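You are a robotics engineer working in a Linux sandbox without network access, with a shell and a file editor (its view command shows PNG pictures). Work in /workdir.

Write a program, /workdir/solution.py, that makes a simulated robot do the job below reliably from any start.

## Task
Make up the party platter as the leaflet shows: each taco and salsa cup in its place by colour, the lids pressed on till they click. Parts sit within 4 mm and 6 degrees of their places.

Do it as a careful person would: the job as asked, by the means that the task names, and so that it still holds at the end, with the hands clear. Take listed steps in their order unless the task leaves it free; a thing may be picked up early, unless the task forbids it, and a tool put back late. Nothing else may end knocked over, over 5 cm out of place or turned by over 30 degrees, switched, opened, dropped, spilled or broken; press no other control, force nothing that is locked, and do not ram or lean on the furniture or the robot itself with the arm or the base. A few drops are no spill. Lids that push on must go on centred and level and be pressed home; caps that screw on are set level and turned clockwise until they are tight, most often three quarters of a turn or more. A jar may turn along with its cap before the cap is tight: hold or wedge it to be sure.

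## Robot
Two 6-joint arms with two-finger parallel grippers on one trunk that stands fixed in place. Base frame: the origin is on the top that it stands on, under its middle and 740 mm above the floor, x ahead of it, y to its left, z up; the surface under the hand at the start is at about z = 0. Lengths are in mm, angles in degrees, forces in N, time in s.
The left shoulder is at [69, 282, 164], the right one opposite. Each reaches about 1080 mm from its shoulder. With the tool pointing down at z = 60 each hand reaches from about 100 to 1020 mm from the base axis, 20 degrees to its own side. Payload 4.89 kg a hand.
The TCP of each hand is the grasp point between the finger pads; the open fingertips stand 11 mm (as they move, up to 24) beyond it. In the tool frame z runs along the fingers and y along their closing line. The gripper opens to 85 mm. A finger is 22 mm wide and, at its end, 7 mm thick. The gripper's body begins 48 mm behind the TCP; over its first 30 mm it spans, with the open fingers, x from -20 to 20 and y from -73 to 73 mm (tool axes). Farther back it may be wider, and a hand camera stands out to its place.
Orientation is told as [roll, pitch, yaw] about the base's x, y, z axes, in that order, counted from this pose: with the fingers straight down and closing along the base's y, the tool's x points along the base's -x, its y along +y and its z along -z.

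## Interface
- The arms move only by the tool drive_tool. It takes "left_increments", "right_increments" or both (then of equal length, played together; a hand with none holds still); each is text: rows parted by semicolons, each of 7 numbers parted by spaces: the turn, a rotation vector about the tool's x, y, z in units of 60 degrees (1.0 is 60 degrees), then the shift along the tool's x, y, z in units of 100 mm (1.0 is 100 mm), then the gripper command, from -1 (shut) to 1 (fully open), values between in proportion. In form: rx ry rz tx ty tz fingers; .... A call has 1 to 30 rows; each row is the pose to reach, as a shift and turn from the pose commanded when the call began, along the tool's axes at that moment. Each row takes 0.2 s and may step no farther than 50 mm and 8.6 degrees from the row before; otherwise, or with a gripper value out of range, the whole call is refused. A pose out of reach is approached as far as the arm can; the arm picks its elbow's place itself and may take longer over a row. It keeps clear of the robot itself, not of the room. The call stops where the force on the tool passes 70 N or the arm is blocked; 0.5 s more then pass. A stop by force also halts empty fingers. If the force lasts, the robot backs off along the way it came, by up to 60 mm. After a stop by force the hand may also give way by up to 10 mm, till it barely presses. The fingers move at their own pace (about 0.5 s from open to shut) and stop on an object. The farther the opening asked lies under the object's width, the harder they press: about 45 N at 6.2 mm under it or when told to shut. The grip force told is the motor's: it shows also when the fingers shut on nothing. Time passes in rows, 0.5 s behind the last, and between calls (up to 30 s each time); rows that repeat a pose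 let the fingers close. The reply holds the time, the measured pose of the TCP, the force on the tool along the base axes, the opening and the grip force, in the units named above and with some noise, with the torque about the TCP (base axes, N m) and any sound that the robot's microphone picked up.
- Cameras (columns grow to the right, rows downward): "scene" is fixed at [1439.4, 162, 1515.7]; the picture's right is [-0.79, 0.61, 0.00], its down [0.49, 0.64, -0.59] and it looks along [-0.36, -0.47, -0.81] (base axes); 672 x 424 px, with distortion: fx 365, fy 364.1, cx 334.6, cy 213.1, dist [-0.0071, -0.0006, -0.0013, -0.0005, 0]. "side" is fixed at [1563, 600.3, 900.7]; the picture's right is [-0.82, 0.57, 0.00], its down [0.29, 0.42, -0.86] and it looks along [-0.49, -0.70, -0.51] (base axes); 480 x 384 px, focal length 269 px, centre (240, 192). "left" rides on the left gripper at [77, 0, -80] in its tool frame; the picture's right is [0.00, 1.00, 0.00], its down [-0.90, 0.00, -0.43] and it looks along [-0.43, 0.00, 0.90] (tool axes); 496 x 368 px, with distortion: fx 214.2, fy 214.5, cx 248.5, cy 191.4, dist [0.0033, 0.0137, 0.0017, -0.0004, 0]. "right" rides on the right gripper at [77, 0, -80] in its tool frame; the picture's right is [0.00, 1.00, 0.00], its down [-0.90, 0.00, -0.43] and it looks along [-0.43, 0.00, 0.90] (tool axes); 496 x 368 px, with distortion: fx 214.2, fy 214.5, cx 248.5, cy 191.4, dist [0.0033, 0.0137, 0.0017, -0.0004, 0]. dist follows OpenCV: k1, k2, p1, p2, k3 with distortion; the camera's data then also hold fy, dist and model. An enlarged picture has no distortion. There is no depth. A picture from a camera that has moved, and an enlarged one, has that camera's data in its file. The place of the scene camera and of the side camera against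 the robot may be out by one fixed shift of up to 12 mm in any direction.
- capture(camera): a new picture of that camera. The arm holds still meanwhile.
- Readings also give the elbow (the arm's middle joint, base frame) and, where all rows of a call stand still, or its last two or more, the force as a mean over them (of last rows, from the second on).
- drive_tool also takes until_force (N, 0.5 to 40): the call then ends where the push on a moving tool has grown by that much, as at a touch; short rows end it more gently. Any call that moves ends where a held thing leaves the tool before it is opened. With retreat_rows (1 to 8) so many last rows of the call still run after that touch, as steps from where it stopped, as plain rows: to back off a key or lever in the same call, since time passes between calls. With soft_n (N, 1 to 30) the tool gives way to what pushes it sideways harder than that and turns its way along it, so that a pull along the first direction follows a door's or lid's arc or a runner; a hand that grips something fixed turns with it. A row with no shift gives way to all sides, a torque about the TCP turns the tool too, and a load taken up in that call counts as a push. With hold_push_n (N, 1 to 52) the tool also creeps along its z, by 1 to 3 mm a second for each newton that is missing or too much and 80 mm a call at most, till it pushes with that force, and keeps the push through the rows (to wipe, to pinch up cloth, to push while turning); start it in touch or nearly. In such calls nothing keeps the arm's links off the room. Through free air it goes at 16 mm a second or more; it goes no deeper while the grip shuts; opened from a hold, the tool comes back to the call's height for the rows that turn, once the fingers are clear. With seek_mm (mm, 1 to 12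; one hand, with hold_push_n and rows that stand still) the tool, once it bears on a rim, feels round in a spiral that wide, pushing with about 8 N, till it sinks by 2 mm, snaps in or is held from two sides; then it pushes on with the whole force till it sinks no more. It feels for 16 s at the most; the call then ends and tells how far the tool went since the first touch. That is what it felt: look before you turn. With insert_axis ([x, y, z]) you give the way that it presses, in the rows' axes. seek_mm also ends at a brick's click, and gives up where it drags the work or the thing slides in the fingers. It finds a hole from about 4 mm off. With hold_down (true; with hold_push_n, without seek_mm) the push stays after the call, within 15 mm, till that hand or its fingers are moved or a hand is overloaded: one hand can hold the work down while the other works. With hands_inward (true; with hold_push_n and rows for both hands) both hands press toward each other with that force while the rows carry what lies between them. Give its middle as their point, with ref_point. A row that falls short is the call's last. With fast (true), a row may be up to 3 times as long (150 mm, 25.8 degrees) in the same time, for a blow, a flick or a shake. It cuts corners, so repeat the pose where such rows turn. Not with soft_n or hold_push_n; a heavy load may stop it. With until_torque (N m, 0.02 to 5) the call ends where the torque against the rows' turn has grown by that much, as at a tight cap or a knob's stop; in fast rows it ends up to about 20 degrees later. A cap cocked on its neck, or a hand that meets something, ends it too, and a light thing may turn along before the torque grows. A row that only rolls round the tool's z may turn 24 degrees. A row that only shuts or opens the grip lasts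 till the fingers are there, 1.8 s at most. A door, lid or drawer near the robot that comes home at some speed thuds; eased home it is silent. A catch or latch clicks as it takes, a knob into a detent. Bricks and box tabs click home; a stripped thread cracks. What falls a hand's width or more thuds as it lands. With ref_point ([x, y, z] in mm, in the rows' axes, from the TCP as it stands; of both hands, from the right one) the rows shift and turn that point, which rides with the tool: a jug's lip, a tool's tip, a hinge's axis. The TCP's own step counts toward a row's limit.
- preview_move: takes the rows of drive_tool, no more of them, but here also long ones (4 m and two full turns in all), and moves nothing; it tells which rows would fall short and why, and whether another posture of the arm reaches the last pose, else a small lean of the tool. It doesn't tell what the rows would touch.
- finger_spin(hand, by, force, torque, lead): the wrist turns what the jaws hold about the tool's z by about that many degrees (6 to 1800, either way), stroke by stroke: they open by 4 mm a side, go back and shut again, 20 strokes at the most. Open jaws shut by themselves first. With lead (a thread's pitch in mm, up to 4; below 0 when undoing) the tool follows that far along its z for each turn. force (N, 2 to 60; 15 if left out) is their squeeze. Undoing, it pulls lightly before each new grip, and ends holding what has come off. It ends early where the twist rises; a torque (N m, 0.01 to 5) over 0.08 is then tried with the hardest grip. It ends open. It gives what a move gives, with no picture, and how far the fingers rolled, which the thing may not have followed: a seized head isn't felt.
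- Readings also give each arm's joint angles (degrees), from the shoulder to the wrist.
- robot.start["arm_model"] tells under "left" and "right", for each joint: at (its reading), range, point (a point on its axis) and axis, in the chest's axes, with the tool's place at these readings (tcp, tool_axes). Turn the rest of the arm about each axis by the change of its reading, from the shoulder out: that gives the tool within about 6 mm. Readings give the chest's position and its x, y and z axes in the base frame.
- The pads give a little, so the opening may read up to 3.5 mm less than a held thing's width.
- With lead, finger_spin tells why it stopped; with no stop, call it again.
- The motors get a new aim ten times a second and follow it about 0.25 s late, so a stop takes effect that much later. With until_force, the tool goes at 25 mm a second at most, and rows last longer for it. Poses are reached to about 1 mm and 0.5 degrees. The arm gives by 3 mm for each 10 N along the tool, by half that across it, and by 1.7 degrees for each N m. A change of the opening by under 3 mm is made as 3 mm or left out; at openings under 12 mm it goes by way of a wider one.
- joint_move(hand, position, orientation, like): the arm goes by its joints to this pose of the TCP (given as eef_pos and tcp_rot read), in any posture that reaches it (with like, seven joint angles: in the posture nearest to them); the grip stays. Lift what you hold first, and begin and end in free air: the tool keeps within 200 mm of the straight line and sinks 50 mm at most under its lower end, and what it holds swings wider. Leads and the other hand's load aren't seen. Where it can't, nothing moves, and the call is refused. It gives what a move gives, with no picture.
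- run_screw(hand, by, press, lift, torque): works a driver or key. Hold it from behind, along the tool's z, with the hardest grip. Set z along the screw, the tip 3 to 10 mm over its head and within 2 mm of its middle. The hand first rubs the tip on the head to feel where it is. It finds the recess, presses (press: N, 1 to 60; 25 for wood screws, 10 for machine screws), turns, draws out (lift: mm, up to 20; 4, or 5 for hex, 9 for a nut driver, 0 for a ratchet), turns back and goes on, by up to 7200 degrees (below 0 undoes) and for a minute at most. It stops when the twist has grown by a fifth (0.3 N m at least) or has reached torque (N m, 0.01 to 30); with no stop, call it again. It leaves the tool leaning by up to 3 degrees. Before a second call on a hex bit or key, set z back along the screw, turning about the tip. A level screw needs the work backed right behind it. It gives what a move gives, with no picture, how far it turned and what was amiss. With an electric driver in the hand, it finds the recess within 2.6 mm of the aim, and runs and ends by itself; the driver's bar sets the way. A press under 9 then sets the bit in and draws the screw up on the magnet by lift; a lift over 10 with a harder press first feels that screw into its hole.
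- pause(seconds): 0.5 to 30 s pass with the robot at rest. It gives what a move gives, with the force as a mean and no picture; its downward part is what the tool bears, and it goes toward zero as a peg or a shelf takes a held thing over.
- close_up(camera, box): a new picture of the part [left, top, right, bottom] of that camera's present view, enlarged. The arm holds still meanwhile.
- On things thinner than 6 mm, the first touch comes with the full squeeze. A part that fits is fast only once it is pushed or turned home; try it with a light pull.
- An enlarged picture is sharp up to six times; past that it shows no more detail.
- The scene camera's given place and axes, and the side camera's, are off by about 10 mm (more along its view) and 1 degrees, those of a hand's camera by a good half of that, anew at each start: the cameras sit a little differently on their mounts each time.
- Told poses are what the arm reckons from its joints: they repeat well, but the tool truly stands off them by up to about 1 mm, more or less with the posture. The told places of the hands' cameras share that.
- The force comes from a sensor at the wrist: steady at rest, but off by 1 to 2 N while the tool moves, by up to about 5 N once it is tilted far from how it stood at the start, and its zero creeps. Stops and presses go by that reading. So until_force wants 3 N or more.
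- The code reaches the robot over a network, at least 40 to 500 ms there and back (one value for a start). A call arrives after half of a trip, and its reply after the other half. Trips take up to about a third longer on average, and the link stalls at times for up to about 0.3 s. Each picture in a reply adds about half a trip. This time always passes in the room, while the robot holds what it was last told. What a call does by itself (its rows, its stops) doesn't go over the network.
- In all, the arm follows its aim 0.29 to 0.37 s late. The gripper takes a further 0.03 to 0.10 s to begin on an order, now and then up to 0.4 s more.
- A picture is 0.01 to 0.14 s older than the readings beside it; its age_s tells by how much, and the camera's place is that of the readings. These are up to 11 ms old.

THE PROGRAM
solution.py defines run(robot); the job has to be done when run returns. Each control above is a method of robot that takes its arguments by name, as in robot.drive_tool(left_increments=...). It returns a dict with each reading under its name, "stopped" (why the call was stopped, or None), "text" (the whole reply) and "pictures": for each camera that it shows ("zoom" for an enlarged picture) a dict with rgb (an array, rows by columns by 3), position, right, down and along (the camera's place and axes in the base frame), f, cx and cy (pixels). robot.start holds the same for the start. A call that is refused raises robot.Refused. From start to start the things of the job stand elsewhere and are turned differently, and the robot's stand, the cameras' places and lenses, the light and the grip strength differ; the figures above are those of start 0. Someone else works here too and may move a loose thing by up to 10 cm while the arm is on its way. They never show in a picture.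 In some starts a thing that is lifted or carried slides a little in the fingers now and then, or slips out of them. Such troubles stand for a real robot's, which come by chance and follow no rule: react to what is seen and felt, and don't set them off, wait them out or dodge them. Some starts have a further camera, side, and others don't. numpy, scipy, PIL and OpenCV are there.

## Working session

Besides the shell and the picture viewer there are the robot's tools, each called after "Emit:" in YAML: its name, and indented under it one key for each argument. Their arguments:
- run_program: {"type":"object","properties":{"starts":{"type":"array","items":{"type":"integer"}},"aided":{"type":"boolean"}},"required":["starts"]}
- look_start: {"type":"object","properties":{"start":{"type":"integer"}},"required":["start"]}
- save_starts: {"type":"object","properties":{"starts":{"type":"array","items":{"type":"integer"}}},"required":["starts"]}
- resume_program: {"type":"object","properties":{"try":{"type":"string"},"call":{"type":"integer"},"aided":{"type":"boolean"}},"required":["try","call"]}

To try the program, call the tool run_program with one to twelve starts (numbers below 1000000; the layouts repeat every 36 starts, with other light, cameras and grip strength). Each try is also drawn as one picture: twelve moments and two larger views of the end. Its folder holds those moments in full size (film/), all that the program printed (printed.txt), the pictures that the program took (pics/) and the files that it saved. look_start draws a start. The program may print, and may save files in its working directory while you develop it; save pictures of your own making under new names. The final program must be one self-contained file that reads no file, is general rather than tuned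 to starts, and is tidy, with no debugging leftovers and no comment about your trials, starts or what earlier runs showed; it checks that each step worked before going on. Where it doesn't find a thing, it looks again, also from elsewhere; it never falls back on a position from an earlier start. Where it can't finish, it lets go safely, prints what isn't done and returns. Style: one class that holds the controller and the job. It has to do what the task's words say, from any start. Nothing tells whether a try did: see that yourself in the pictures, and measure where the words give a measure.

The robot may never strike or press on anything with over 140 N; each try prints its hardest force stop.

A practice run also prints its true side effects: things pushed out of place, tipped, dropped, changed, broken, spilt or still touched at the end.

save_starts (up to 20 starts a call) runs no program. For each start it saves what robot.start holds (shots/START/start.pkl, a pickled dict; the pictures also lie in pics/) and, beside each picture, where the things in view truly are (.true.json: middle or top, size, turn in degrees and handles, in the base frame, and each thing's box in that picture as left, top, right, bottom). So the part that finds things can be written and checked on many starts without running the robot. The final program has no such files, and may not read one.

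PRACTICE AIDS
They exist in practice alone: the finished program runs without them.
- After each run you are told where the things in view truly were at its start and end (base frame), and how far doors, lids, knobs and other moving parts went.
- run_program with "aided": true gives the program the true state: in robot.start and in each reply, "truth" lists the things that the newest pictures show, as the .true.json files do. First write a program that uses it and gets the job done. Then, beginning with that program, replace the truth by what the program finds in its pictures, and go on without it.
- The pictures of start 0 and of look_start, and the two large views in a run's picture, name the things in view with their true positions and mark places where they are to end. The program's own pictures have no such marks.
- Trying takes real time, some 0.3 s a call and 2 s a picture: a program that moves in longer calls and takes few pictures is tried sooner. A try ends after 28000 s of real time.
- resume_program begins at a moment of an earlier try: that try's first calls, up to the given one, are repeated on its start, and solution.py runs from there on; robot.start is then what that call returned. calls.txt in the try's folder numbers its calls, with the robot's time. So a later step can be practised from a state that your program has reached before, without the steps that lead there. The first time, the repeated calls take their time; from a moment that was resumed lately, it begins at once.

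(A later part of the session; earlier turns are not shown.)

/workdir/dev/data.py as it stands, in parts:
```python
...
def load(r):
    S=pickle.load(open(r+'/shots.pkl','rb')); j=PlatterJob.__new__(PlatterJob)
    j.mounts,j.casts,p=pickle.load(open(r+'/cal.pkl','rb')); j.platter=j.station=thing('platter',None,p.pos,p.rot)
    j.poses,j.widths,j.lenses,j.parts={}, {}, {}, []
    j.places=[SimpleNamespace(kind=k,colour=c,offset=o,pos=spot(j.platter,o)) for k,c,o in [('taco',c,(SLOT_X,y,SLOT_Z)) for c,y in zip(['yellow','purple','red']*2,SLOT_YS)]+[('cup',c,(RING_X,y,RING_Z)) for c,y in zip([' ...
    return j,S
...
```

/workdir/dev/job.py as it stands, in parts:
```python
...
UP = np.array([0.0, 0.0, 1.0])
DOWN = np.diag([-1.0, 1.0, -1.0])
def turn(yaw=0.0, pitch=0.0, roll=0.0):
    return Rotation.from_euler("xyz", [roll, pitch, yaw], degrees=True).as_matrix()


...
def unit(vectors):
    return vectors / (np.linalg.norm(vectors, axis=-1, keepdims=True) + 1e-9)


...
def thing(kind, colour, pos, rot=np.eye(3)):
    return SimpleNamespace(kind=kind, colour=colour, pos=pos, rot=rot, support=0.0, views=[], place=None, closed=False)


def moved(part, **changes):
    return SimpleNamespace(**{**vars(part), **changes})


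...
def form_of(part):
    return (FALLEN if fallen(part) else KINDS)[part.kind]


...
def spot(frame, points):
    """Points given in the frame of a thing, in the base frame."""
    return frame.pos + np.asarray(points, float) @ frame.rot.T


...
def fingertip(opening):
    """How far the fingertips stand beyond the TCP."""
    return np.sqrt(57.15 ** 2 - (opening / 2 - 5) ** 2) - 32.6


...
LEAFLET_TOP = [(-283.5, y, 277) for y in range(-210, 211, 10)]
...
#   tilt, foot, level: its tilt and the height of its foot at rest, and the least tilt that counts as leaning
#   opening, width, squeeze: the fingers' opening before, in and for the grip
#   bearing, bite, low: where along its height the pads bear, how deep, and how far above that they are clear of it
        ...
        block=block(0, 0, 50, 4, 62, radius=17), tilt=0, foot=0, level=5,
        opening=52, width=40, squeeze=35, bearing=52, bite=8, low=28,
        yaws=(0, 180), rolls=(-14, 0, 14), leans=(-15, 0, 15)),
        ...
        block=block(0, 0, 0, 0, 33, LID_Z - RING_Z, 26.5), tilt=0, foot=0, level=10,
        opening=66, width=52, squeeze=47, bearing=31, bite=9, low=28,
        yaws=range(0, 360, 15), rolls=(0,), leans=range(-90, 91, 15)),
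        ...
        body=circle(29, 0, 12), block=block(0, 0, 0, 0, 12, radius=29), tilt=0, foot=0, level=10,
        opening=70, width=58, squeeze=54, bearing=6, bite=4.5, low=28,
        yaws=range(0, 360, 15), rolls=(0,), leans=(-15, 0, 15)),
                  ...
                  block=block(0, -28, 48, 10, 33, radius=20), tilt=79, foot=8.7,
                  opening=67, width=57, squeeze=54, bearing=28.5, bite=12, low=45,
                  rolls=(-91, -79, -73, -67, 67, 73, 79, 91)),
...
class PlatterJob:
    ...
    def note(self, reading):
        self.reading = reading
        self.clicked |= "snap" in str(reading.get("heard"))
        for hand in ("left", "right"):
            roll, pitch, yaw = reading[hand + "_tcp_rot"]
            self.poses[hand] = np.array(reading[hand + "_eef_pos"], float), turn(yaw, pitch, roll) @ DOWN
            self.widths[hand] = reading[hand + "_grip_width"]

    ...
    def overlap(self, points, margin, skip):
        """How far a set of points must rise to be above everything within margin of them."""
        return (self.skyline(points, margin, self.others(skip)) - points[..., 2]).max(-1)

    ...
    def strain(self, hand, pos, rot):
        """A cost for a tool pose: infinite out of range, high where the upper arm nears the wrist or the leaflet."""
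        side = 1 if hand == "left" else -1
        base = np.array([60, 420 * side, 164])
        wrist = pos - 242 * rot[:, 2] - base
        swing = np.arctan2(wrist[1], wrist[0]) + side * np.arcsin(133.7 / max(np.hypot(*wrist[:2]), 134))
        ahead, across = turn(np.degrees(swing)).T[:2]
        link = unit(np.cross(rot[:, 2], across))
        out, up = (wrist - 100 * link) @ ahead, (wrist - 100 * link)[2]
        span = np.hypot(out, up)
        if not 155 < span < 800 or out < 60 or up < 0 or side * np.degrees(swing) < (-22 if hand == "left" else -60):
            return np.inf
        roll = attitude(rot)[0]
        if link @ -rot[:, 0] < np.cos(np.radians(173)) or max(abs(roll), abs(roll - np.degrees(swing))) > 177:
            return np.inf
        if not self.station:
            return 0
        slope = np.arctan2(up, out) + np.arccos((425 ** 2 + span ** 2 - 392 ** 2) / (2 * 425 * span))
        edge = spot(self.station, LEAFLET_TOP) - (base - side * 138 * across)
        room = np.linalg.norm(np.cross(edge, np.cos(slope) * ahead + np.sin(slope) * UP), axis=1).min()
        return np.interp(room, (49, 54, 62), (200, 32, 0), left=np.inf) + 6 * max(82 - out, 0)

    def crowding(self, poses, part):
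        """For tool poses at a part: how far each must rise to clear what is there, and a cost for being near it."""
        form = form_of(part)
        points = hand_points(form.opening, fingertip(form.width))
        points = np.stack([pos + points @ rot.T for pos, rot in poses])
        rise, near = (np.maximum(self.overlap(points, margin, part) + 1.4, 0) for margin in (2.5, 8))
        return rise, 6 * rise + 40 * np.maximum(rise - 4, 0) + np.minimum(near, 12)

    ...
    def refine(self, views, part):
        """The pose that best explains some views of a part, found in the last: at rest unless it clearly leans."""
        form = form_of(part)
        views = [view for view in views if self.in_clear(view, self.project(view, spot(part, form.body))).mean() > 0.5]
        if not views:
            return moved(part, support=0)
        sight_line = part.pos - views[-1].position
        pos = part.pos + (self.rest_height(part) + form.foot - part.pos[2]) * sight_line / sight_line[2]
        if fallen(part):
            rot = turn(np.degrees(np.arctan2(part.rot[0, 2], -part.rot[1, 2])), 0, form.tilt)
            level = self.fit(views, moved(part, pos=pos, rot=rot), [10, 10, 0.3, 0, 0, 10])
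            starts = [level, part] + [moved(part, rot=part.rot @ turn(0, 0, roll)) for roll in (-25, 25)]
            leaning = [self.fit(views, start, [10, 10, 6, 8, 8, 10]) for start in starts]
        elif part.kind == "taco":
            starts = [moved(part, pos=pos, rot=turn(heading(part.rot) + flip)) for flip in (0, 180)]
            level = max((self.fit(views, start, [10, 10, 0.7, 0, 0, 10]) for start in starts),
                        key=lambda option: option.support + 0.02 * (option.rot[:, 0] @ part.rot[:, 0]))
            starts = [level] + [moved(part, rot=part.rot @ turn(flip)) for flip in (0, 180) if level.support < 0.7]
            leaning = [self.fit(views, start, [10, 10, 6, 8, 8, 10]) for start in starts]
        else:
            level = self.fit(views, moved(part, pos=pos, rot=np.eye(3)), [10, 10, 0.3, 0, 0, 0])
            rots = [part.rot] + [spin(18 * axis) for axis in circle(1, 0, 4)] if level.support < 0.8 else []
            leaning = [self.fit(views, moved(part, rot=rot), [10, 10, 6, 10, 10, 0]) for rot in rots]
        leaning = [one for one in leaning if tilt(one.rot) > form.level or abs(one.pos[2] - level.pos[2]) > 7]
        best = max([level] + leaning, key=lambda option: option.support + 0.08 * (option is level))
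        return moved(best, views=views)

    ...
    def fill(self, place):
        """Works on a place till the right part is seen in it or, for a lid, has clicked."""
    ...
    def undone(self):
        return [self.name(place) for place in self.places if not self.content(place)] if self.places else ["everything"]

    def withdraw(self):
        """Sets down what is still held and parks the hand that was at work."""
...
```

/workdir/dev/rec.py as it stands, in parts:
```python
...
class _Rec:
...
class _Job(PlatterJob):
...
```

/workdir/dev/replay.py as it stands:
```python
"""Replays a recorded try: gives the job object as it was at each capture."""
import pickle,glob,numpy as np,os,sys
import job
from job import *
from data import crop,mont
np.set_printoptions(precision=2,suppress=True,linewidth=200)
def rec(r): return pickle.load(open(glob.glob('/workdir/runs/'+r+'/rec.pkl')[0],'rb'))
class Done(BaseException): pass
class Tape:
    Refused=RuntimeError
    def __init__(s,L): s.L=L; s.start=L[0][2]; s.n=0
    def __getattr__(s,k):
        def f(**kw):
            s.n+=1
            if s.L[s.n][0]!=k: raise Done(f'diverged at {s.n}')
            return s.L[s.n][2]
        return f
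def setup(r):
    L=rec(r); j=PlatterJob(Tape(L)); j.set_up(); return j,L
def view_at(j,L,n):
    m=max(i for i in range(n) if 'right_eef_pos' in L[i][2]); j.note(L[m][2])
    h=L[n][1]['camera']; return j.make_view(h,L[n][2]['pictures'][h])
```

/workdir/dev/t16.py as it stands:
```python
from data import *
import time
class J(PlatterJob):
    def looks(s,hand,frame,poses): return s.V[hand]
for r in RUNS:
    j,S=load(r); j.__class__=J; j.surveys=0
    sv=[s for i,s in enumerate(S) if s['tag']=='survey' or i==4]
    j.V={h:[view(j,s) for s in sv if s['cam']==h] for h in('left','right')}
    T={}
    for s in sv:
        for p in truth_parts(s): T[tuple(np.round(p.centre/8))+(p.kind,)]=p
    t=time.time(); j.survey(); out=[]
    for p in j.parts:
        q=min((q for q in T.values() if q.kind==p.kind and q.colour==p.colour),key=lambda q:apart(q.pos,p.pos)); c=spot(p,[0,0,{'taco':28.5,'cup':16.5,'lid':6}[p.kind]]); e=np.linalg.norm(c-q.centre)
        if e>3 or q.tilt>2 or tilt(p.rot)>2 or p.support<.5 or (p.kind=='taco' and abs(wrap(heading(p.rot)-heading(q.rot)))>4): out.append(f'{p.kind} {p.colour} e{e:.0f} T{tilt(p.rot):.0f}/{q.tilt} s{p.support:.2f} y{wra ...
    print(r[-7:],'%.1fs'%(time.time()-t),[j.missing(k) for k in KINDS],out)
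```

```bash
cd /workdir/dev && python3 - <<'E'
s=open('job.py').read()
a='''            starts = [level, part] + [moved(part, rot=part.rot @ turn(0, 0, roll)) for roll in (-25, 25)]
'''
b='''            rolls = (-25, 0, 25) if part.kind == "taco" and level.support < 0.7 else ()
            starts = [level] + [moved(part, rot=part.rot @ turn(0, 0, roll)) for roll in rolls]
'''
assert a in s
s=s.replace(a,b)
open('job.py','w').write(s)
E
python3 t16.py 2>&1 | grep -v "\[\] *$"; git -C /workdir status 2>/dev/null | head -1
cat > mkres.py <<'E'
"""state of a recorded run at a call, for resuming: python3 mkres.py RUN CALL"""
E
cat > x6.py <<'E'
def run(robot):
    st = _pk.load(open('/workdir/dev/state38.pkl', 'rb'))
    r = _Rec(robot); j = _Job.__new__(_Job); j.lines = []
    j.robot = r; j.poses, j.widths = {}, {}; j.clicked = False
    j.note(robot.start); j.openings = {h: round(j.widths[h]) for h in j.widths}
    j.working = 'right'; j.load = j.release = None; j.surveys = 1; vars(j).update(st)
    j.parts = []
    for pl in j.places[:3]:
        p = thing('taco', pl.colour, pl.pos, j.platter.rot); p.place = pl; j.parts.append(p)
    j.parts.append(thing('taco', 'yellow', np.array([287., -365, 12]), turn(-97)))
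    try:
        j.fill(j.places[3]); print(j.undone()); j.withdraw()
    finally:
        print('\n'.join(j.lines)); _pk.dump(r.log, open('rec.pkl', 'wb'))
E
cat job.py rec.py x6.py > ../solution.py
```

```text
_start6 17.0s [[], [], []] ['taco purple e2 T8/8 s0.68 y0']
start10 20.2s [[], [], []] ['lid None e1 T13/15 s0.68 y0', 'cup white e0 T77/78 s0.50 y85']
start12 12.8s [[], [], []] ['lid None e2 T11/14 s0.67 y-0']
start43 13.6s [[], ['green'], []] ['taco purple e3 T0/0 s0.57 y1']
start49 18.7s [[], [], []] ['cup green e2 T0/0 s0.47 y0']
start51 10.8s [[], [], []] ['lid None e1 T23/25 s0.62 y0']
start55 10.2s [[], [], []] ['lid None e4 T14/15 s0.58 y2']
```

Emit:
resume_program:
  try: "021_start38"
  call: 92
  aided: true

```text
start 38: the program ran to its end; ended at 413 s after 134 calls; force stops 0; side effects: none; picture: runs/028_start38/film.png
truly, at the start (base frame, mm): party platter middle [487.0, -55.0, 37.0], turned 87.0 degrees; yellow taco middle [287.0, -365.0, 41.0], turned -7.0 degrees; purple taco middle [539.0, 247.0, 43.0], turned 177.0 degrees; red taco middle [420.0, 254.0, 43.0], turned 177.0 degrees; yellow taco middle [505.0, -362.0, 43.0], turned 177.0 degrees; purple taco middle [445.0, -358.0, 43.0], turned 177.0 degrees; red taco middle [480.0, 251.0, 43.0], turned 177.0 degrees; red salsa cup middle [589.0, -397.0, 29.0], turned 41.0 degrees; green salsa cup middle [638.0, -224.0, 29.0], turned 87.0 degrees; white salsa cup middle [633.0, -309.0, 29.0], turned 87.0 degrees; cup lid middle [685.0, 21.0, 18.0], turned 111.0 degrees; cup lid middle [661.0, 180.0, 18.0], turned 87.0 degrees; cup lid middle [651.0, 294.0, 18.0], turned -128.0 degrees; taco rail middle [480.0, 251.0, 34.0], turned 177.0 degrees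; green prep board middle [427.0, -52.0, 6.0], turned 87.0 degrees; platter leaflet middle [261.0, -42.0, 145.0], turned 87.0 degrees
truly, at the end (base frame, mm): party platter middle [487.0, -55.0, 37.0], turned 87.0 degrees; yellow taco middle [222.0, -323.0, 26.0], turned -1.0 degrees; purple taco middle [539.0, 247.0, 43.0], turned 177.0 degrees; red taco middle [420.0, 254.0, 43.0], turned 177.0 degrees; yellow taco middle [436.0, -203.0, 50.0], turned 87.0 degrees; purple taco middle [438.0, -144.0, 50.0], turned 87.0 degrees; red taco middle [443.0, -83.0, 50.0], turned 87.0 degrees; red salsa cup middle [589.0, -397.0, 29.0], turned 41.0 degrees; green salsa cup middle [638.0, -224.0, 29.0], turned 87.0 degrees; white salsa cup middle [633.0, -309.0, 29.0], turned 87.0 degrees; cup lid middle [685.0, 21.0, 18.0], turned 111.0 degrees; cup lid middle [661.0, 180.0, 18.0], turned 87.0 degrees; cup lid middle [651.0, 294.0, 18.0], turned -128.0 degrees; taco rail middle [445.0, -358.0, 34.0], turned 177.0 degrees; loose red shirt middle [378.0, 497.0, 44.0], its own corners (two of the hem, then the upper outer ends) [[473.0, 507.0, 5.0], [368.0, 478.0, 2.0], [458.0, 627.0, 12.0], [448.0, 438.0, 1.0]], the middle of its top edge [267.0, 530.0, 5.0], 12% lying open; taco rail middle [480.0, 251.0, 34.0], turned 177.0 degrees
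304  14] s0.65 T0 h87 4
72   survey lid None [143 357  12] s0.62 T0 h0 3
72   survey lid None [192  87  12] s0.60 T0 h0 3
72   survey cup green [ 159 -161   12] s0.59 T0 h0 3
72   survey taco red [-85 305  14] s0.56 T0 h87 2
72   survey taco yellow [-277 -284   21] s0.67 T79 h90 1
76   locate taco yellow True [-277 -284   21] d0.2 s0.62 T79 err[0.8 0.9 0.3] T79/79 y-180
76 seated False [-2.513e+02 -3.003e+02 -3.000e-01]
80   locate taco yellow True [-277 -284   23] d0.2 s0.80 T78 err[0.5 1.4 3. ] T77/79 y-179
80 seated False [-251.4 -300.5    1.8]
82   locate taco yellow True [-277 -284   22] d0.2 s0.79 T78 err[0.6 1.1 2.7] T77/79 y-179
84   locate taco yellow True [-277 -284   22] d0.1 s0.76 T78 err[0.5 1.  2.6] T77/79 y-179
87   locate taco yellow True [-277 -284   22] d0.1 s0.77 T78 err[0.5 1.  2.6] T77/79 y-179
91   locate taco yellow True [-277 -284   23] d0.1 s0.78 T78 err[0.4 1.1 2.7] T77/79 y-179
91 seated False [-251.5 -300.6    1.5]
109   survey taco yellow [ -43 -150   21] s0.00 T0 h-3 0
109   survey taco purple [-43 -90  21] s0.00 T0 h-3 0
109   survey taco red [-43 -30  21] s0.00 T0 h-3 0
109   survey cup red [ 121 -335   12] s0.83 T0 h0 4
109   survey cup green [ 160 -160   12] s0.78 T0 h0 4
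109   survey cup white [ 159 -245   12] s0.73 T0 h0 5
109   survey lid None [144 356  12] s0.72 T0 h0 4
109   survey lid None [159 245  12] s0.68 T0 h0 5
109   survey lid None [192  87  12] s0.64 T0 h0 4
109   survey taco red [-85 304  14] s0.59 T0 h87 3
109   survey taco yellow [-277 -284   21] s0.78 T79 h89 1
109   survey taco purple [ 35 303  14] s0.53 T0 h86 3
113   locate taco yellow True [-277 -284   21] d0.2 s0.72 T79 err[0.3 0.6 0.3] T79/79 y-180
113 seated False [-2.518e+02 -3.006e+02 -2.000e-01]
117   locate taco yellow True [-277 -284   23] d0.4 s0.79 T77 err[0.5 1.3 3.1] T77/79 y-179
117 seated False [-251.4 -300.5    1.8]
119   locate taco yellow True [-277 -284   22] d0.2 s0.77 T78 err[0.5 1.  2.7] T77/79 y-179
121   locate taco yellow True [-277 -285   22] d0.2 s0.77 T78 err[0.5 0.7 2.5] T77/79 y-179
123   locate taco yellow True [-277 -284   23] d0.1 s0.75 T78 err[0.4 0.9 2.6] T77/79 y-179
125   locate taco yellow True [-277 -284   22] d0.2 s0.72 T78 err[0.5 1.  2.3] T78/79 y-179
129   locate taco yellow True [-277 -284   22] d0.1 s0.75 T78 err[0.5 1.  2.4] T78/79 y-179
129 seated False [-251.5 -300.6    1.5]
133   locate taco yellow True [-277 -284   23] d0.2 s0.78 T78 err[0.6 1.4 3.4] T77/79 y-179
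133 seated False [-251.3 -300.6    2.3]
```

```bash
cd /workdir && grep -v survey runs/028_start38/printed.txt | head -40 | cut -c1-200; cd dev; cat > t48.py <<'E'
from replay import *
L=rec('028_start38')
for n in range(1,30):
    k,kw,o=L[n]
    tr=[ (t['centre'],t.get('tilt'),t['yaw']) for t in o['truth'] if t['name']=='yellow taco' and t['centre'][0]<350]
    if k=='drive_tool': print(n,o['right_eef_pos'],o['right_tcp_rot'],o['right_ft_force'],o['right_grip_width'],o['right_gripper_force'],o['stopped'],tr)
E
python3 t48.py
```

```text
2   locate taco yellow True [-264 -283   22] d91.0 s0.76 T77 err[0.3 0.5 2.5] T76/79 y180
10 grip right yaw 88 lean 0 cost 221 w 56.6 f 5.8 [ 0.4 26.2 26.5]
Moving the yellow taco: it slipped out of the fingers
22 grip right yaw 89 lean 0 cost 212 w 56.9 f 7.3 [-0.2 26.2 25.5]
Moving the yellow taco: it slipped out of the fingers
Moving the yellow taco: the arm fell short
Moving the yellow taco: the arm fell short
Moving the yellow taco: the arm fell short
Moving the yellow taco: the arm fell short
Moving the yellow taco: the arm fell short
Moving the yellow taco: the arm fell short
Moving the yellow taco: the arm fell short
Moving the yellow taco: the arm fell short
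['yellow taco', 'purple taco', 'red taco', 'red cup', 'green cup', 'white cup', 'lid', 'lid', 'lid']
2   locate taco yellow True [-264 -283   22] d91.0 s0.76 T77 err[0.3 0.5 2.5] T76/79 y180
4   locate taco yellow True [-265 -283   21] d0.4 s0.67 T79 err[0.1 0.5 0.5] T79/79 y180
6   locate taco yellow True [-264 -283   22] d0.4 s0.77 T78 err[0.3 0.5 2.1] T78/79 y-180
9   locate taco yellow True [-264 -283   21] d0.0 s0.69 T79 err[0.3 0.1 0.6] T79/79 y180
10 grip right yaw 88 lean 0 cost 221 w 56.6 f 5.8 [ 0.4 26.2 26.5]
14   locate taco yellow True [-270 -283   23] d3.5 s0.79 T78 err[1.1 1.2 2.7] T78/79 y-180
14 seated False [-243.9 -300.3    1.8]
16   locate taco yellow True [-270 -284   22] d0.3 s0.77 T78 err[0.9 1.  2.5] T77/79 y-180
18   locate taco yellow True [-270 -284   21] d0.3 s0.67 T79 err[0.8 0.2 0.7] T79/79 y180
21   locate taco yellow True [-270 -284   21] d0.3 s0.69 T79 err[ 0.9 -0.1  0.8] T79/79 y180
22 grip right yaw 89 lean 0 cost 212 w 56.9 f 7.3 [-0.2 26.2 25.5]
26   locate taco yellow True [-277 -284   23] d5.2 s0.77 T78 err[0.7 1.5 3.3] T77/79 y-179
26 seated False [-251.2 -300.5    2.3]
28   locate taco yellow True [-277 -284   23] d0.2 s0.77 T78 err[0.6 1.2 2.9] T77/79 y-179
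30   locate taco yellow True [-277 -285   22] d0.2 s0.76 T78 err[0.5 0.8 2.2] T78/79 y-179
32   locate taco yellow True [-277 -285   22] d0.1 s0.72 T78 err[0.5 0.6 2. ] T78/79 y-179
36   locate taco yellow True [-277 -284   23] d0.3 s0.76 T78 err[0.4 1.1 2.9] T78/79 y-179
36 seated False [-251.6 -300.6    1.9]
76   locate taco yellow True [-277 -284   21] d0.2 s0.62 T79 err[0.8 0.9 0.3] T79/79 y-180
76 seated False [-2.513e+02 -3.003e+02 -3.000e-01]
80   locate taco yellow True [-277 -284   23] d0.2 s0.80 T78 err[0.5 1.4 3. ] T77/79 y-179
80 seated False [-251.4 -300.5    1.8]
82   locate taco yellow True [-277 -284   22] d0.2 s0.79 T78 err[0.6 1.1 2.7] T77/79 y-179
84   locate taco yellow True [-277 -284   22] d0.1 s0.76 T78 err[0.5 1.  2.6] T77/79 y-179
87   locate taco yellow True [-277 -284   22] d0.1 s0.77 T78 err[0.5 1.  2.6] T77/79 y-179
91   locate taco yellow True [-277 -284   23] d0.1 s0.78 T78 err[0.4 1.1 2.7] T77/79 y-179
1 [287.3, -364.9, 163.5] [0.1, 0.0, -96.9] [0.1, -0.1, -0.4] 52.3 0.0 None [([235.0, -323.0, 26.0], 79, -2.0)]
3 [236.9, -322.4, 124.8] [10.1, 0.0, 87.6] [-0.1, -0.4, -0.3] 67.5 0.1 None [([235.0, -323.0, 26.0], 79, -2.0)]
5 [235.9, -322.8, 85.8] [11.9, 0.1, 87.6] [-0.4, 0.1, -0.7] 67.5 0.1 None [([235.0, -323.0, 26.0], 79, -2.0)]
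7 [236.2, -323.8, 85.9] [11.3, 0.9, 88.5] [0.1, -0.2, -0.5] 67.5 0.2 None [([235.0, -323.0, 26.0], 79, -2.0)]
8 [236.1, -322.2, 41.6] [11.0, 1.3, 88.5] [-0.3, -0.4, -0.1] 67.5 0.0 None [([235.0, -323.0, 26.0], 79, -2.0)]
10 [236.7, -322.1, 41.8] [11.6, 1.5, 88.5] [0.2, -0.3, 2.3] 56.6 5.8 None [([230.0, -323.0, 26.0], 79, -1.0)]
11 [236.1, -322.0, 88.4] [11.3, 1.6, 88.5] [0.1, 0.0, -1.4] 54.2 0.0 stopped in row 3 (right hand): the held thing left the tool; the commanded pose is now the measured one [([229.0, -323.0, 26.0], 79, -1.0)]
12 [236.1, -322.0, 88.5] [11.4, 1.6, 88.5] [-0.1, 0.1, -1.1] 67.5 0.1 None [([229.0, -323.0, 26.0], 79, -1.0)]
13 [241.6, -321.2, 149.9] [11.3, 1.6, 88.5] [-0.3, 0.0, -0.4] 67.5 0.1 None [([229.0, -323.0, 26.0], 79, -1.0)]
15 [230.9, -323.1, 126.3] [11.4, 2.6, 89.5] [0.3, -0.1, 0.2] 67.5 0.0 None [([229.0, -323.0, 26.0], 79, -1.0)]
17 [230.4, -322.5, 86.2] [11.0, 2.3, 89.4] [0.2, 0.3, -0.3] 67.5 0.1 None [([229.0, -323.0, 26.0], 79, -1.0)]
19 [230.8, -323.6, 86.3] [11.8, 0.2, 88.4] [-0.3, 0.4, -0.6] 67.5 0.2 None [([229.0, -323.0, 26.0], 79, -1.0)]
20 [230.9, -323.4, 40.7] [12.2, -0.2, 88.9] [-0.3, 0.4, 0.2] 67.5 0.0 None [([229.0, -323.0, 26.0], 79, -1.0)]
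22 [230.8, -323.4, 41.1] [12.3, -0.2, 88.9] [-0.9, 0.3, 1.4] 56.9 7.3 None [([224.0, -323.0, 26.0], 78, -1.0)]
23 [230.5, -322.8, 148.5] [12.0, -0.2, 88.9] [0.1, -0.2, -0.5] 54.2 0.0 stopped in row 6 (right hand): the held thing left the tool; the commanded pose is now the measured one [([222.0, -323.0, 26.0], 79, -1.0)]
24 [230.5, -322.8, 148.6] [12.1, -0.2, 88.9] [-0.2, 0.0, -0.8] 67.5 0.2 None [([222.0, -323.0, 26.0], 79, -1.0)]
25 [236.0, -323.1, 178.1] [12.1, -0.2, 88.9] [-0.4, 0.1, -0.5] 67.5 0.1 None [([222.0, -323.0, 26.0], 79, -1.0)]
27 [224.0, -322.2, 125.5] [10.8, 3.3, 90.1] [0.1, 0.1, -0.2] 67.5 0.1 None [([222.0, -323.0, 26.0], 79, -1.0)]
29 [223.3, -322.1, 86.2] [11.0, 2.9, 90.1] [0.3, 0.0, -0.3] 67.5 0.2 None [([222.0, -323.0, 26.0], 79, -1.0)]
```

```bash
cd /workdir/dev && cat > t49.py <<'E'
from replay import *
j,L=setup('021_start38')
rot=turn(88,0,79); part=thing('taco','yellow',np.array([235,-323,26.])-28.5*rot[:,2],rot); j.parts=[part]
form=form_of(part)
def model(pos,rot,side=-1):
    base = np.array([60, 420 * side, 164])
    wrist = pos - 242 * rot[:, 2] - base
    swing = np.arctan2(wrist[1], wrist[0]) + side * np.arcsin(133.7 / max(np.hypot(*wrist[:2]), 134))
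    ahead, across = turn(np.degrees(swing)).T[:2]
    link = unit(np.cross(rot[:, 2], across))
    o, up = (wrist - 100 * link) @ ahead, (wrist - 100 * link)[2]
    return round(o),round(np.hypot(o,up))
for yaw,sg in ((0,-1),(180,1)):
  for roll in (67,73,79):
    for lean in (-30,-22,-15,-8,0,8,15,22,30):
        r=part.rot@turn(yaw,0,sg*roll)@turn(0,lean)@DOWN
        pos=spot(part,form.bearing*UP)+(form.bite-fingertip(57))*r[:,2]
        rise,c=j.crowding([(pos,r)],part); st=[j.strain('right',pos+l*UP,r) for l in (rise[0],85)]
        w=pos-242*r[:,2]
        if np.isfinite(max(st)): print(yaw,roll,lean,'rise %.1f crowd %.0f'%(rise[0],c[0]),np.round(st),model(pos+rise[0]*UP,r),'wrist',np.round((w-j.station.pos)@j.station.rot))
E
python3 t49.py
```

```text
0 67 -30 rise 11.4 crowd 374 [0. 0.] (84, 158) wrist [-189. -407.  237.]
0 67 -22 rise 10.7 crowd 345 [0. 0.] (82, 160) wrist [-186. -375.  252.]
0 67 -15 rise 9.9 crowd 307 [0. 0.] (85, 162) wrist [-185. -346.  262.]
0 67 -8 rise 8.9 crowd 260 [0. 0.] (94, 166) wrist [-184. -317.  268.]
0 67 0 rise 7.6 crowd 195 [0. 0.] (109, 173) wrist [-184. -282.  270.]
0 67 8 rise 8.9 crowd 263 [0. 0.] (128, 185) wrist [-186. -247.  268.]
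0 67 15 rise 79.1 crowd 3492 [0. 0.] (147, 249) wrist [-188. -217.  262.]
0 67 22 rise 90.2 crowd 4001 [0. 0.] (167, 267) wrist [-190. -188.  252.]
0 67 30 rise 164.2 crowd 7403 [0. 0.] (192, 336) wrist [-194. -157.  237.]
0 73 8 rise 5.0 crowd 81 [0. 0.] (101, 159) wrist [-211. -248.  272.]
0 73 15 rise 108.0 crowd 4819 [0. 0.] (122, 255) wrist [-212. -218.  266.]
0 73 22 rise 119.2 crowd 5337 [0. 0.] (145, 274) wrist [-214. -189.  256.]
0 73 30 rise 193.7 crowd 8762 [0. 0.] (173, 347) wrist [-216. -158.  241.]
0 79 15 rise 111.9 crowd 5000 [0. 0.] (99, 241) wrist [-238. -218.  267.]
0 79 22 rise 123.2 crowd 5521 [0. 0.] (125, 261) wrist [-238. -189.  257.]
0 79 30 rise 197.4 crowd 8931 [0. 0.] (155, 337) wrist [-239. -158.  242.]
180 67 -30 rise 201.4 crowd 9118 [0. 0.] (192, 367) wrist [-194. -157.  237.]
180 67 -22 rise 184.8 crowd 8352 [0. 0.] (167, 346) wrist [-190. -188.  252.]
180 67 -15 rise 144.4 crowd 6492 [0. 0.] (147, 304) wrist [-188. -217.  262.]
180 67 -8 rise 131.0 crowd 5879 [0. 0.] (128, 286) wrist [-186. -247.  268.]
180 67 0 rise 117.1 crowd 5237 [0. 0.] (109, 267) wrist [-184. -282.  270.]
180 67 8 rise 104.6 crowd 4665 [0. 0.] (94, 250) wrist [-184. -317.  268.]
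180 67 15 rise 95.2 crowd 4229 [0. 0.] (85, 239) wrist [-185. -346.  262.]
180 67 22 rise 10.7 crowd 345 [0. 0.] (82, 160) wrist [-186. -375.  252.]
180 67 30 rise 11.4 crowd 374 [0. 0.] (84, 158) wrist [-189. -407.  237.]
180 73 -30 rise 203.4 crowd 9207 [0. 0.] (173, 356) wrist [-216. -158.  241.]
180 73 -22 rise 186.4 crowd 8428 [0. 0.] (145, 333) wrist [-214. -189.  256.]
180 73 -15 rise 172.3 crowd 7777 [0. 0.] (122, 313) wrist [-212. -218.  266.]
180 73 -8 rise 158.7 crowd 7154 [0. 0.] (101, 295) wrist [-211. -248.  272.]
180 73 0 rise 144.5 crowd 6501 [19. 19.] (79, 276) wrist [-210. -282.  274.]
180 73 8 rise 131.9 crowd 5919 [123. 123.] (61, 262) wrist [-210. -317.  272.]
180 79 -30 rise 205.6 crowd 9308 [0. 0.] (155, 344) wrist [-239. -158.  242.]
180 79 -22 rise 188.5 crowd 8524 [0. 0.] (125, 320) wrist [-238. -189.  257.]
180 79 -15 rise 174.3 crowd 7870 [0. 0.] (99, 299) wrist [-238. -218.  267.]
180 79 -8 rise 160.7 crowd 7243 [44. 44.] (75, 280) wrist [-237. -248.  273.]
```

```bash
cd /workdir/dev && cat > ed4.py <<'E'
s=open('job.py').read()
def rep(a,b,n=1):
    global s
    assert s.count(a)==n,(s.count(a),a)
    s=s.replace(a,b)
rep("#   opening, width, squeeze: the fingers' opening before, in and for the grip","#   opening, width, squeeze, spare: the fingers' opening before, in and for the grip, and the room to leave under them")
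rep("opening=52, width=40, squeeze=35,","opening=52, width=40, squeeze=35, spare=1.4,")
rep("opening=66, width=52, squeeze=47,","opening=66, width=52, squeeze=47, spare=1.4,")
rep("opening=70, width=58, squeeze=54,","opening=70, width=58, squeeze=54, spare=1.4,")
rep("opening=67, width=57, squeeze=54,","opening=67, width=57, squeeze=53, spare=-1.2,")
rep("self.overlap(points, margin, part) + 1.4, 0)","self.overlap(points, margin, part) + form.spare, 0)")
rep('''        edge = spot(self.station, LEAFLET_TOP) - (base - side * 138 * across)
        room = np.linalg.norm(np.cross(edge, np.cos(slope) * ahead + np.sin(slope) * UP), axis=1).min()
''','''        edge = spot(self.station, LEAFLET_TOP) - base
        gaps = np.cross(edge + side * 138 * across, np.cos(slope) * ahead + np.sin(slope) * UP), edge - bend
        room = np.linalg.norm(gaps, axis=-1).min()
''')
rep('''        out, up = (wrist - 100 * link) @ ahead, (wrist - 100 * link)[2]
''','''        bend = wrist - 100 * link
        out, up = bend @ ahead, bend[2]
''')
rep("high where the upper arm nears the wrist or the leaflet.","high where the arm nears itself or the leaflet.")
open('job.py','w').write(s)
E
python3 ed4.py && awk 'length>120' job.py; python3 t49.py | awk '$7<600'; cat job.py rec.py x6.py > ../solution.py; sed -i "s/print('\\\\n'.join(j.lines))/print('\\\\n'.join(l for l in j.lines if 'survey' not in l))/" x6.py; cat job.py rec.py x6.py > ../solution.py; tail -3 x6.py
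```

```text
0 67 -30 rise 8.8 crowd 252 [0. 0.] (84, 156) wrist [-189. -407.  237.]
0 67 -22 rise 8.1 crowd 222 [0. 0.] (82, 157) wrist [-186. -375.  252.]
0 67 -15 rise 7.3 crowd 185 [0. 0.] (85, 160) wrist [-185. -346.  262.]
0 67 -8 rise 6.3 crowd 138 [0. 0.] (94, 164) wrist [-184. -317.  268.]
0 67 0 rise 5.0 crowd 73 [0. 0.] (109, 171) wrist [-184. -282.  270.]
0 73 8 rise 2.4 crowd 26 [153.   0.] (101, 157) wrist [-211. -248.  272.]
180 67 22 rise 8.1 crowd 222 [0. 0.] (82, 157) wrist [-186. -375.  252.]
180 67 30 rise 8.8 crowd 252 [0. 0.] (84, 156) wrist [-189. -407.  237.]
        j.fill(j.places[3]); print(j.undone()); j.withdraw()
    finally:
        print('\n'.join(l for l in j.lines if 'survey' not in l)); _pk.dump(r.log, open('rec.pkl', 'wb'))
```

Emit:
resume_program:
  try: "021_start38"
  call: 92
  aided: true

```text
start 38: the program ran to its end; ended at 246 s after 34 calls; force stops 0; side effects: none; picture: runs/029_start38/film.png
truly, at the start (base frame, mm): party platter middle [487.0, -55.0, 37.0], turned 87.0 degrees; yellow taco middle [287.0, -365.0, 41.0], turned -7.0 degrees; purple taco middle [539.0, 247.0, 43.0], turned 177.0 degrees; red taco middle [420.0, 254.0, 43.0], turned 177.0 degrees; yellow taco middle [505.0, -362.0, 43.0], turned 177.0 degrees; purple taco middle [445.0, -358.0, 43.0], turned 177.0 degrees; red taco middle [480.0, 251.0, 43.0], turned 177.0 degrees; red salsa cup middle [589.0, -397.0, 29.0], turned 41.0 degrees; green salsa cup middle [638.0, -224.0, 29.0], turned 87.0 degrees; white salsa cup middle [633.0, -309.0, 29.0], turned 87.0 degrees; cup lid middle [685.0, 21.0, 18.0], turned 111.0 degrees; cup lid middle [661.0, 180.0, 18.0], turned 87.0 degrees; cup lid middle [651.0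, 294.0, 18.0], turned -128.0 degrees; taco rail middle [480.0, 251.0, 34.0], turned 177.0 degrees; green prep board middle [427.0, -52.0, 6.0], turned 87.0 degrees; platter leaflet middle [261.0, -42.0, 145.0], turned 87.0 degrees
truly, at the end (base frame, mm): party platter middle [487.0, -55.0, 37.0], turned 87.0 degrees; yellow taco middle [446.0, -23.0, 50.0], turned 86.0 degrees; purple taco middle [540.0, 248.0, 43.0], turned 177.0 degrees; red taco middle [420.0, 254.0, 43.0], turned 177.0 degrees; yellow taco middle [436.0, -203.0, 50.0], turned 87.0 degrees; purple taco middle [438.0, -144.0, 50.0], turned 87.0 degrees; red taco middle [443.0, -83.0, 50.0], turned 87.0 degrees; red salsa cup middle [589.0, -397.0, 29.0], turned 41.0 degrees; green salsa cup middle [638.0, -224.0, 29.0], turned 87.0 degrees; white salsa cup middle [633.0, -309.0, 29.0], turned 87.0 degrees; cup lid middle [685.0, 21.0, 18.0], turned 111.0 degrees; cup lid middle [661.0, 180.0, 18.0], turned 87.0 degrees; cup lid middle [651.0, 294.0, 18.0], turned -128.0 degrees; taco rail middle [445.0, -358.0, 34.0], turned 177.0 degrees; loose red shirt middle [378.0, 497.0, 44.0], its own corners (two of the hem, then the upper outer ends) [[473.0, 507.0, 5.0], [368.0, 478.0, 2.0], [458.0, 627.0, 12.0], [448.0, 438.0, 1.0]], the middle of its top edge [267.0, 530.0, 5.0], 12% lying open; taco rail middle [480.0, 251.0, 34.0], turned 177.0 degrees
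2   locate taco yellow True [-265 -283   21] d91.6 s0.69 T79 err[0.  0.7 0.3] T79/79 y180
10 grip right yaw 88 lean 0 cost 99 w 57.7 f 18.5 [ 0.2 26.2 23.3]
13   down right [-22 305  38] False dz 8.4 True
['purple taco', 'red taco', 'red cup', 'green cup', 'white cup', 'lid', 'lid', 'lid']
2   locate taco yellow True [-265 -283   21] d91.6 s0.69 T79 err[0.  0.7 0.3] T79/79 y180
4   locate taco yellow True [-265 -283   21] d0.2 s0.68 T79 err[0.1 0.6 0.5] T79/79 y180
6   locate taco yellow True [-265 -283   21] d0.2 s0.68 T79 err[0.2 0.4 0.7] T79/79 y180
9   locate taco yellow True [-265 -283   21] d0.5 s0.67 T79 err[0.9 0.1 0.6] T79/79 y-180
10 grip right yaw 88 lean 0 cost 99 w 57.7 f 18.5 [ 0.2 26.2 23.3]
13   down right [-22 305  38] False dz 8.4 True
15   down right [ -22 -305   38] True dz 2.8 True
18   locate taco yellow True [ -26 -306   14] d4.0 s0.79 T0 err[0.  0.3 0.1] T0/0 y-0
18 seated False [  -1.5 -336.2   -6.9]
20   locate taco yellow True [ -26 -305   14] d0.6 s0.75 T0 err[-0.   0.9 -0.2] T0/0 y-0
22   locate taco yellow True [ -26 -304   14] d0.7 s0.82 T0 err[-0.1  1.6 -0.2] T0/0 y-0
25   locate taco yellow True [ -26 -305   14] d0.1 s0.73 T0 err[-0.   1.5 -0.4] T0/0 y-0
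26 grip right yaw -93 lean 0 cost -8 w 37.8 f 9.4 [-0.6 -0.  66.8]
28   held [-0.2  0.5  0.7] err[-1.1  0.8 -1. ] T0/1 y-0
28   platter True [-0.2  0.1  0. ] s0.23
30   down right [-43  30  21] True dz -1.4 True
33   locate taco yellow True [-44  29  21] d0.3 s0.85 T0 err[-1.   0.8 -0.1] T0/0 y0
33 seated True [-0.6 -0.7 -0.1]
```

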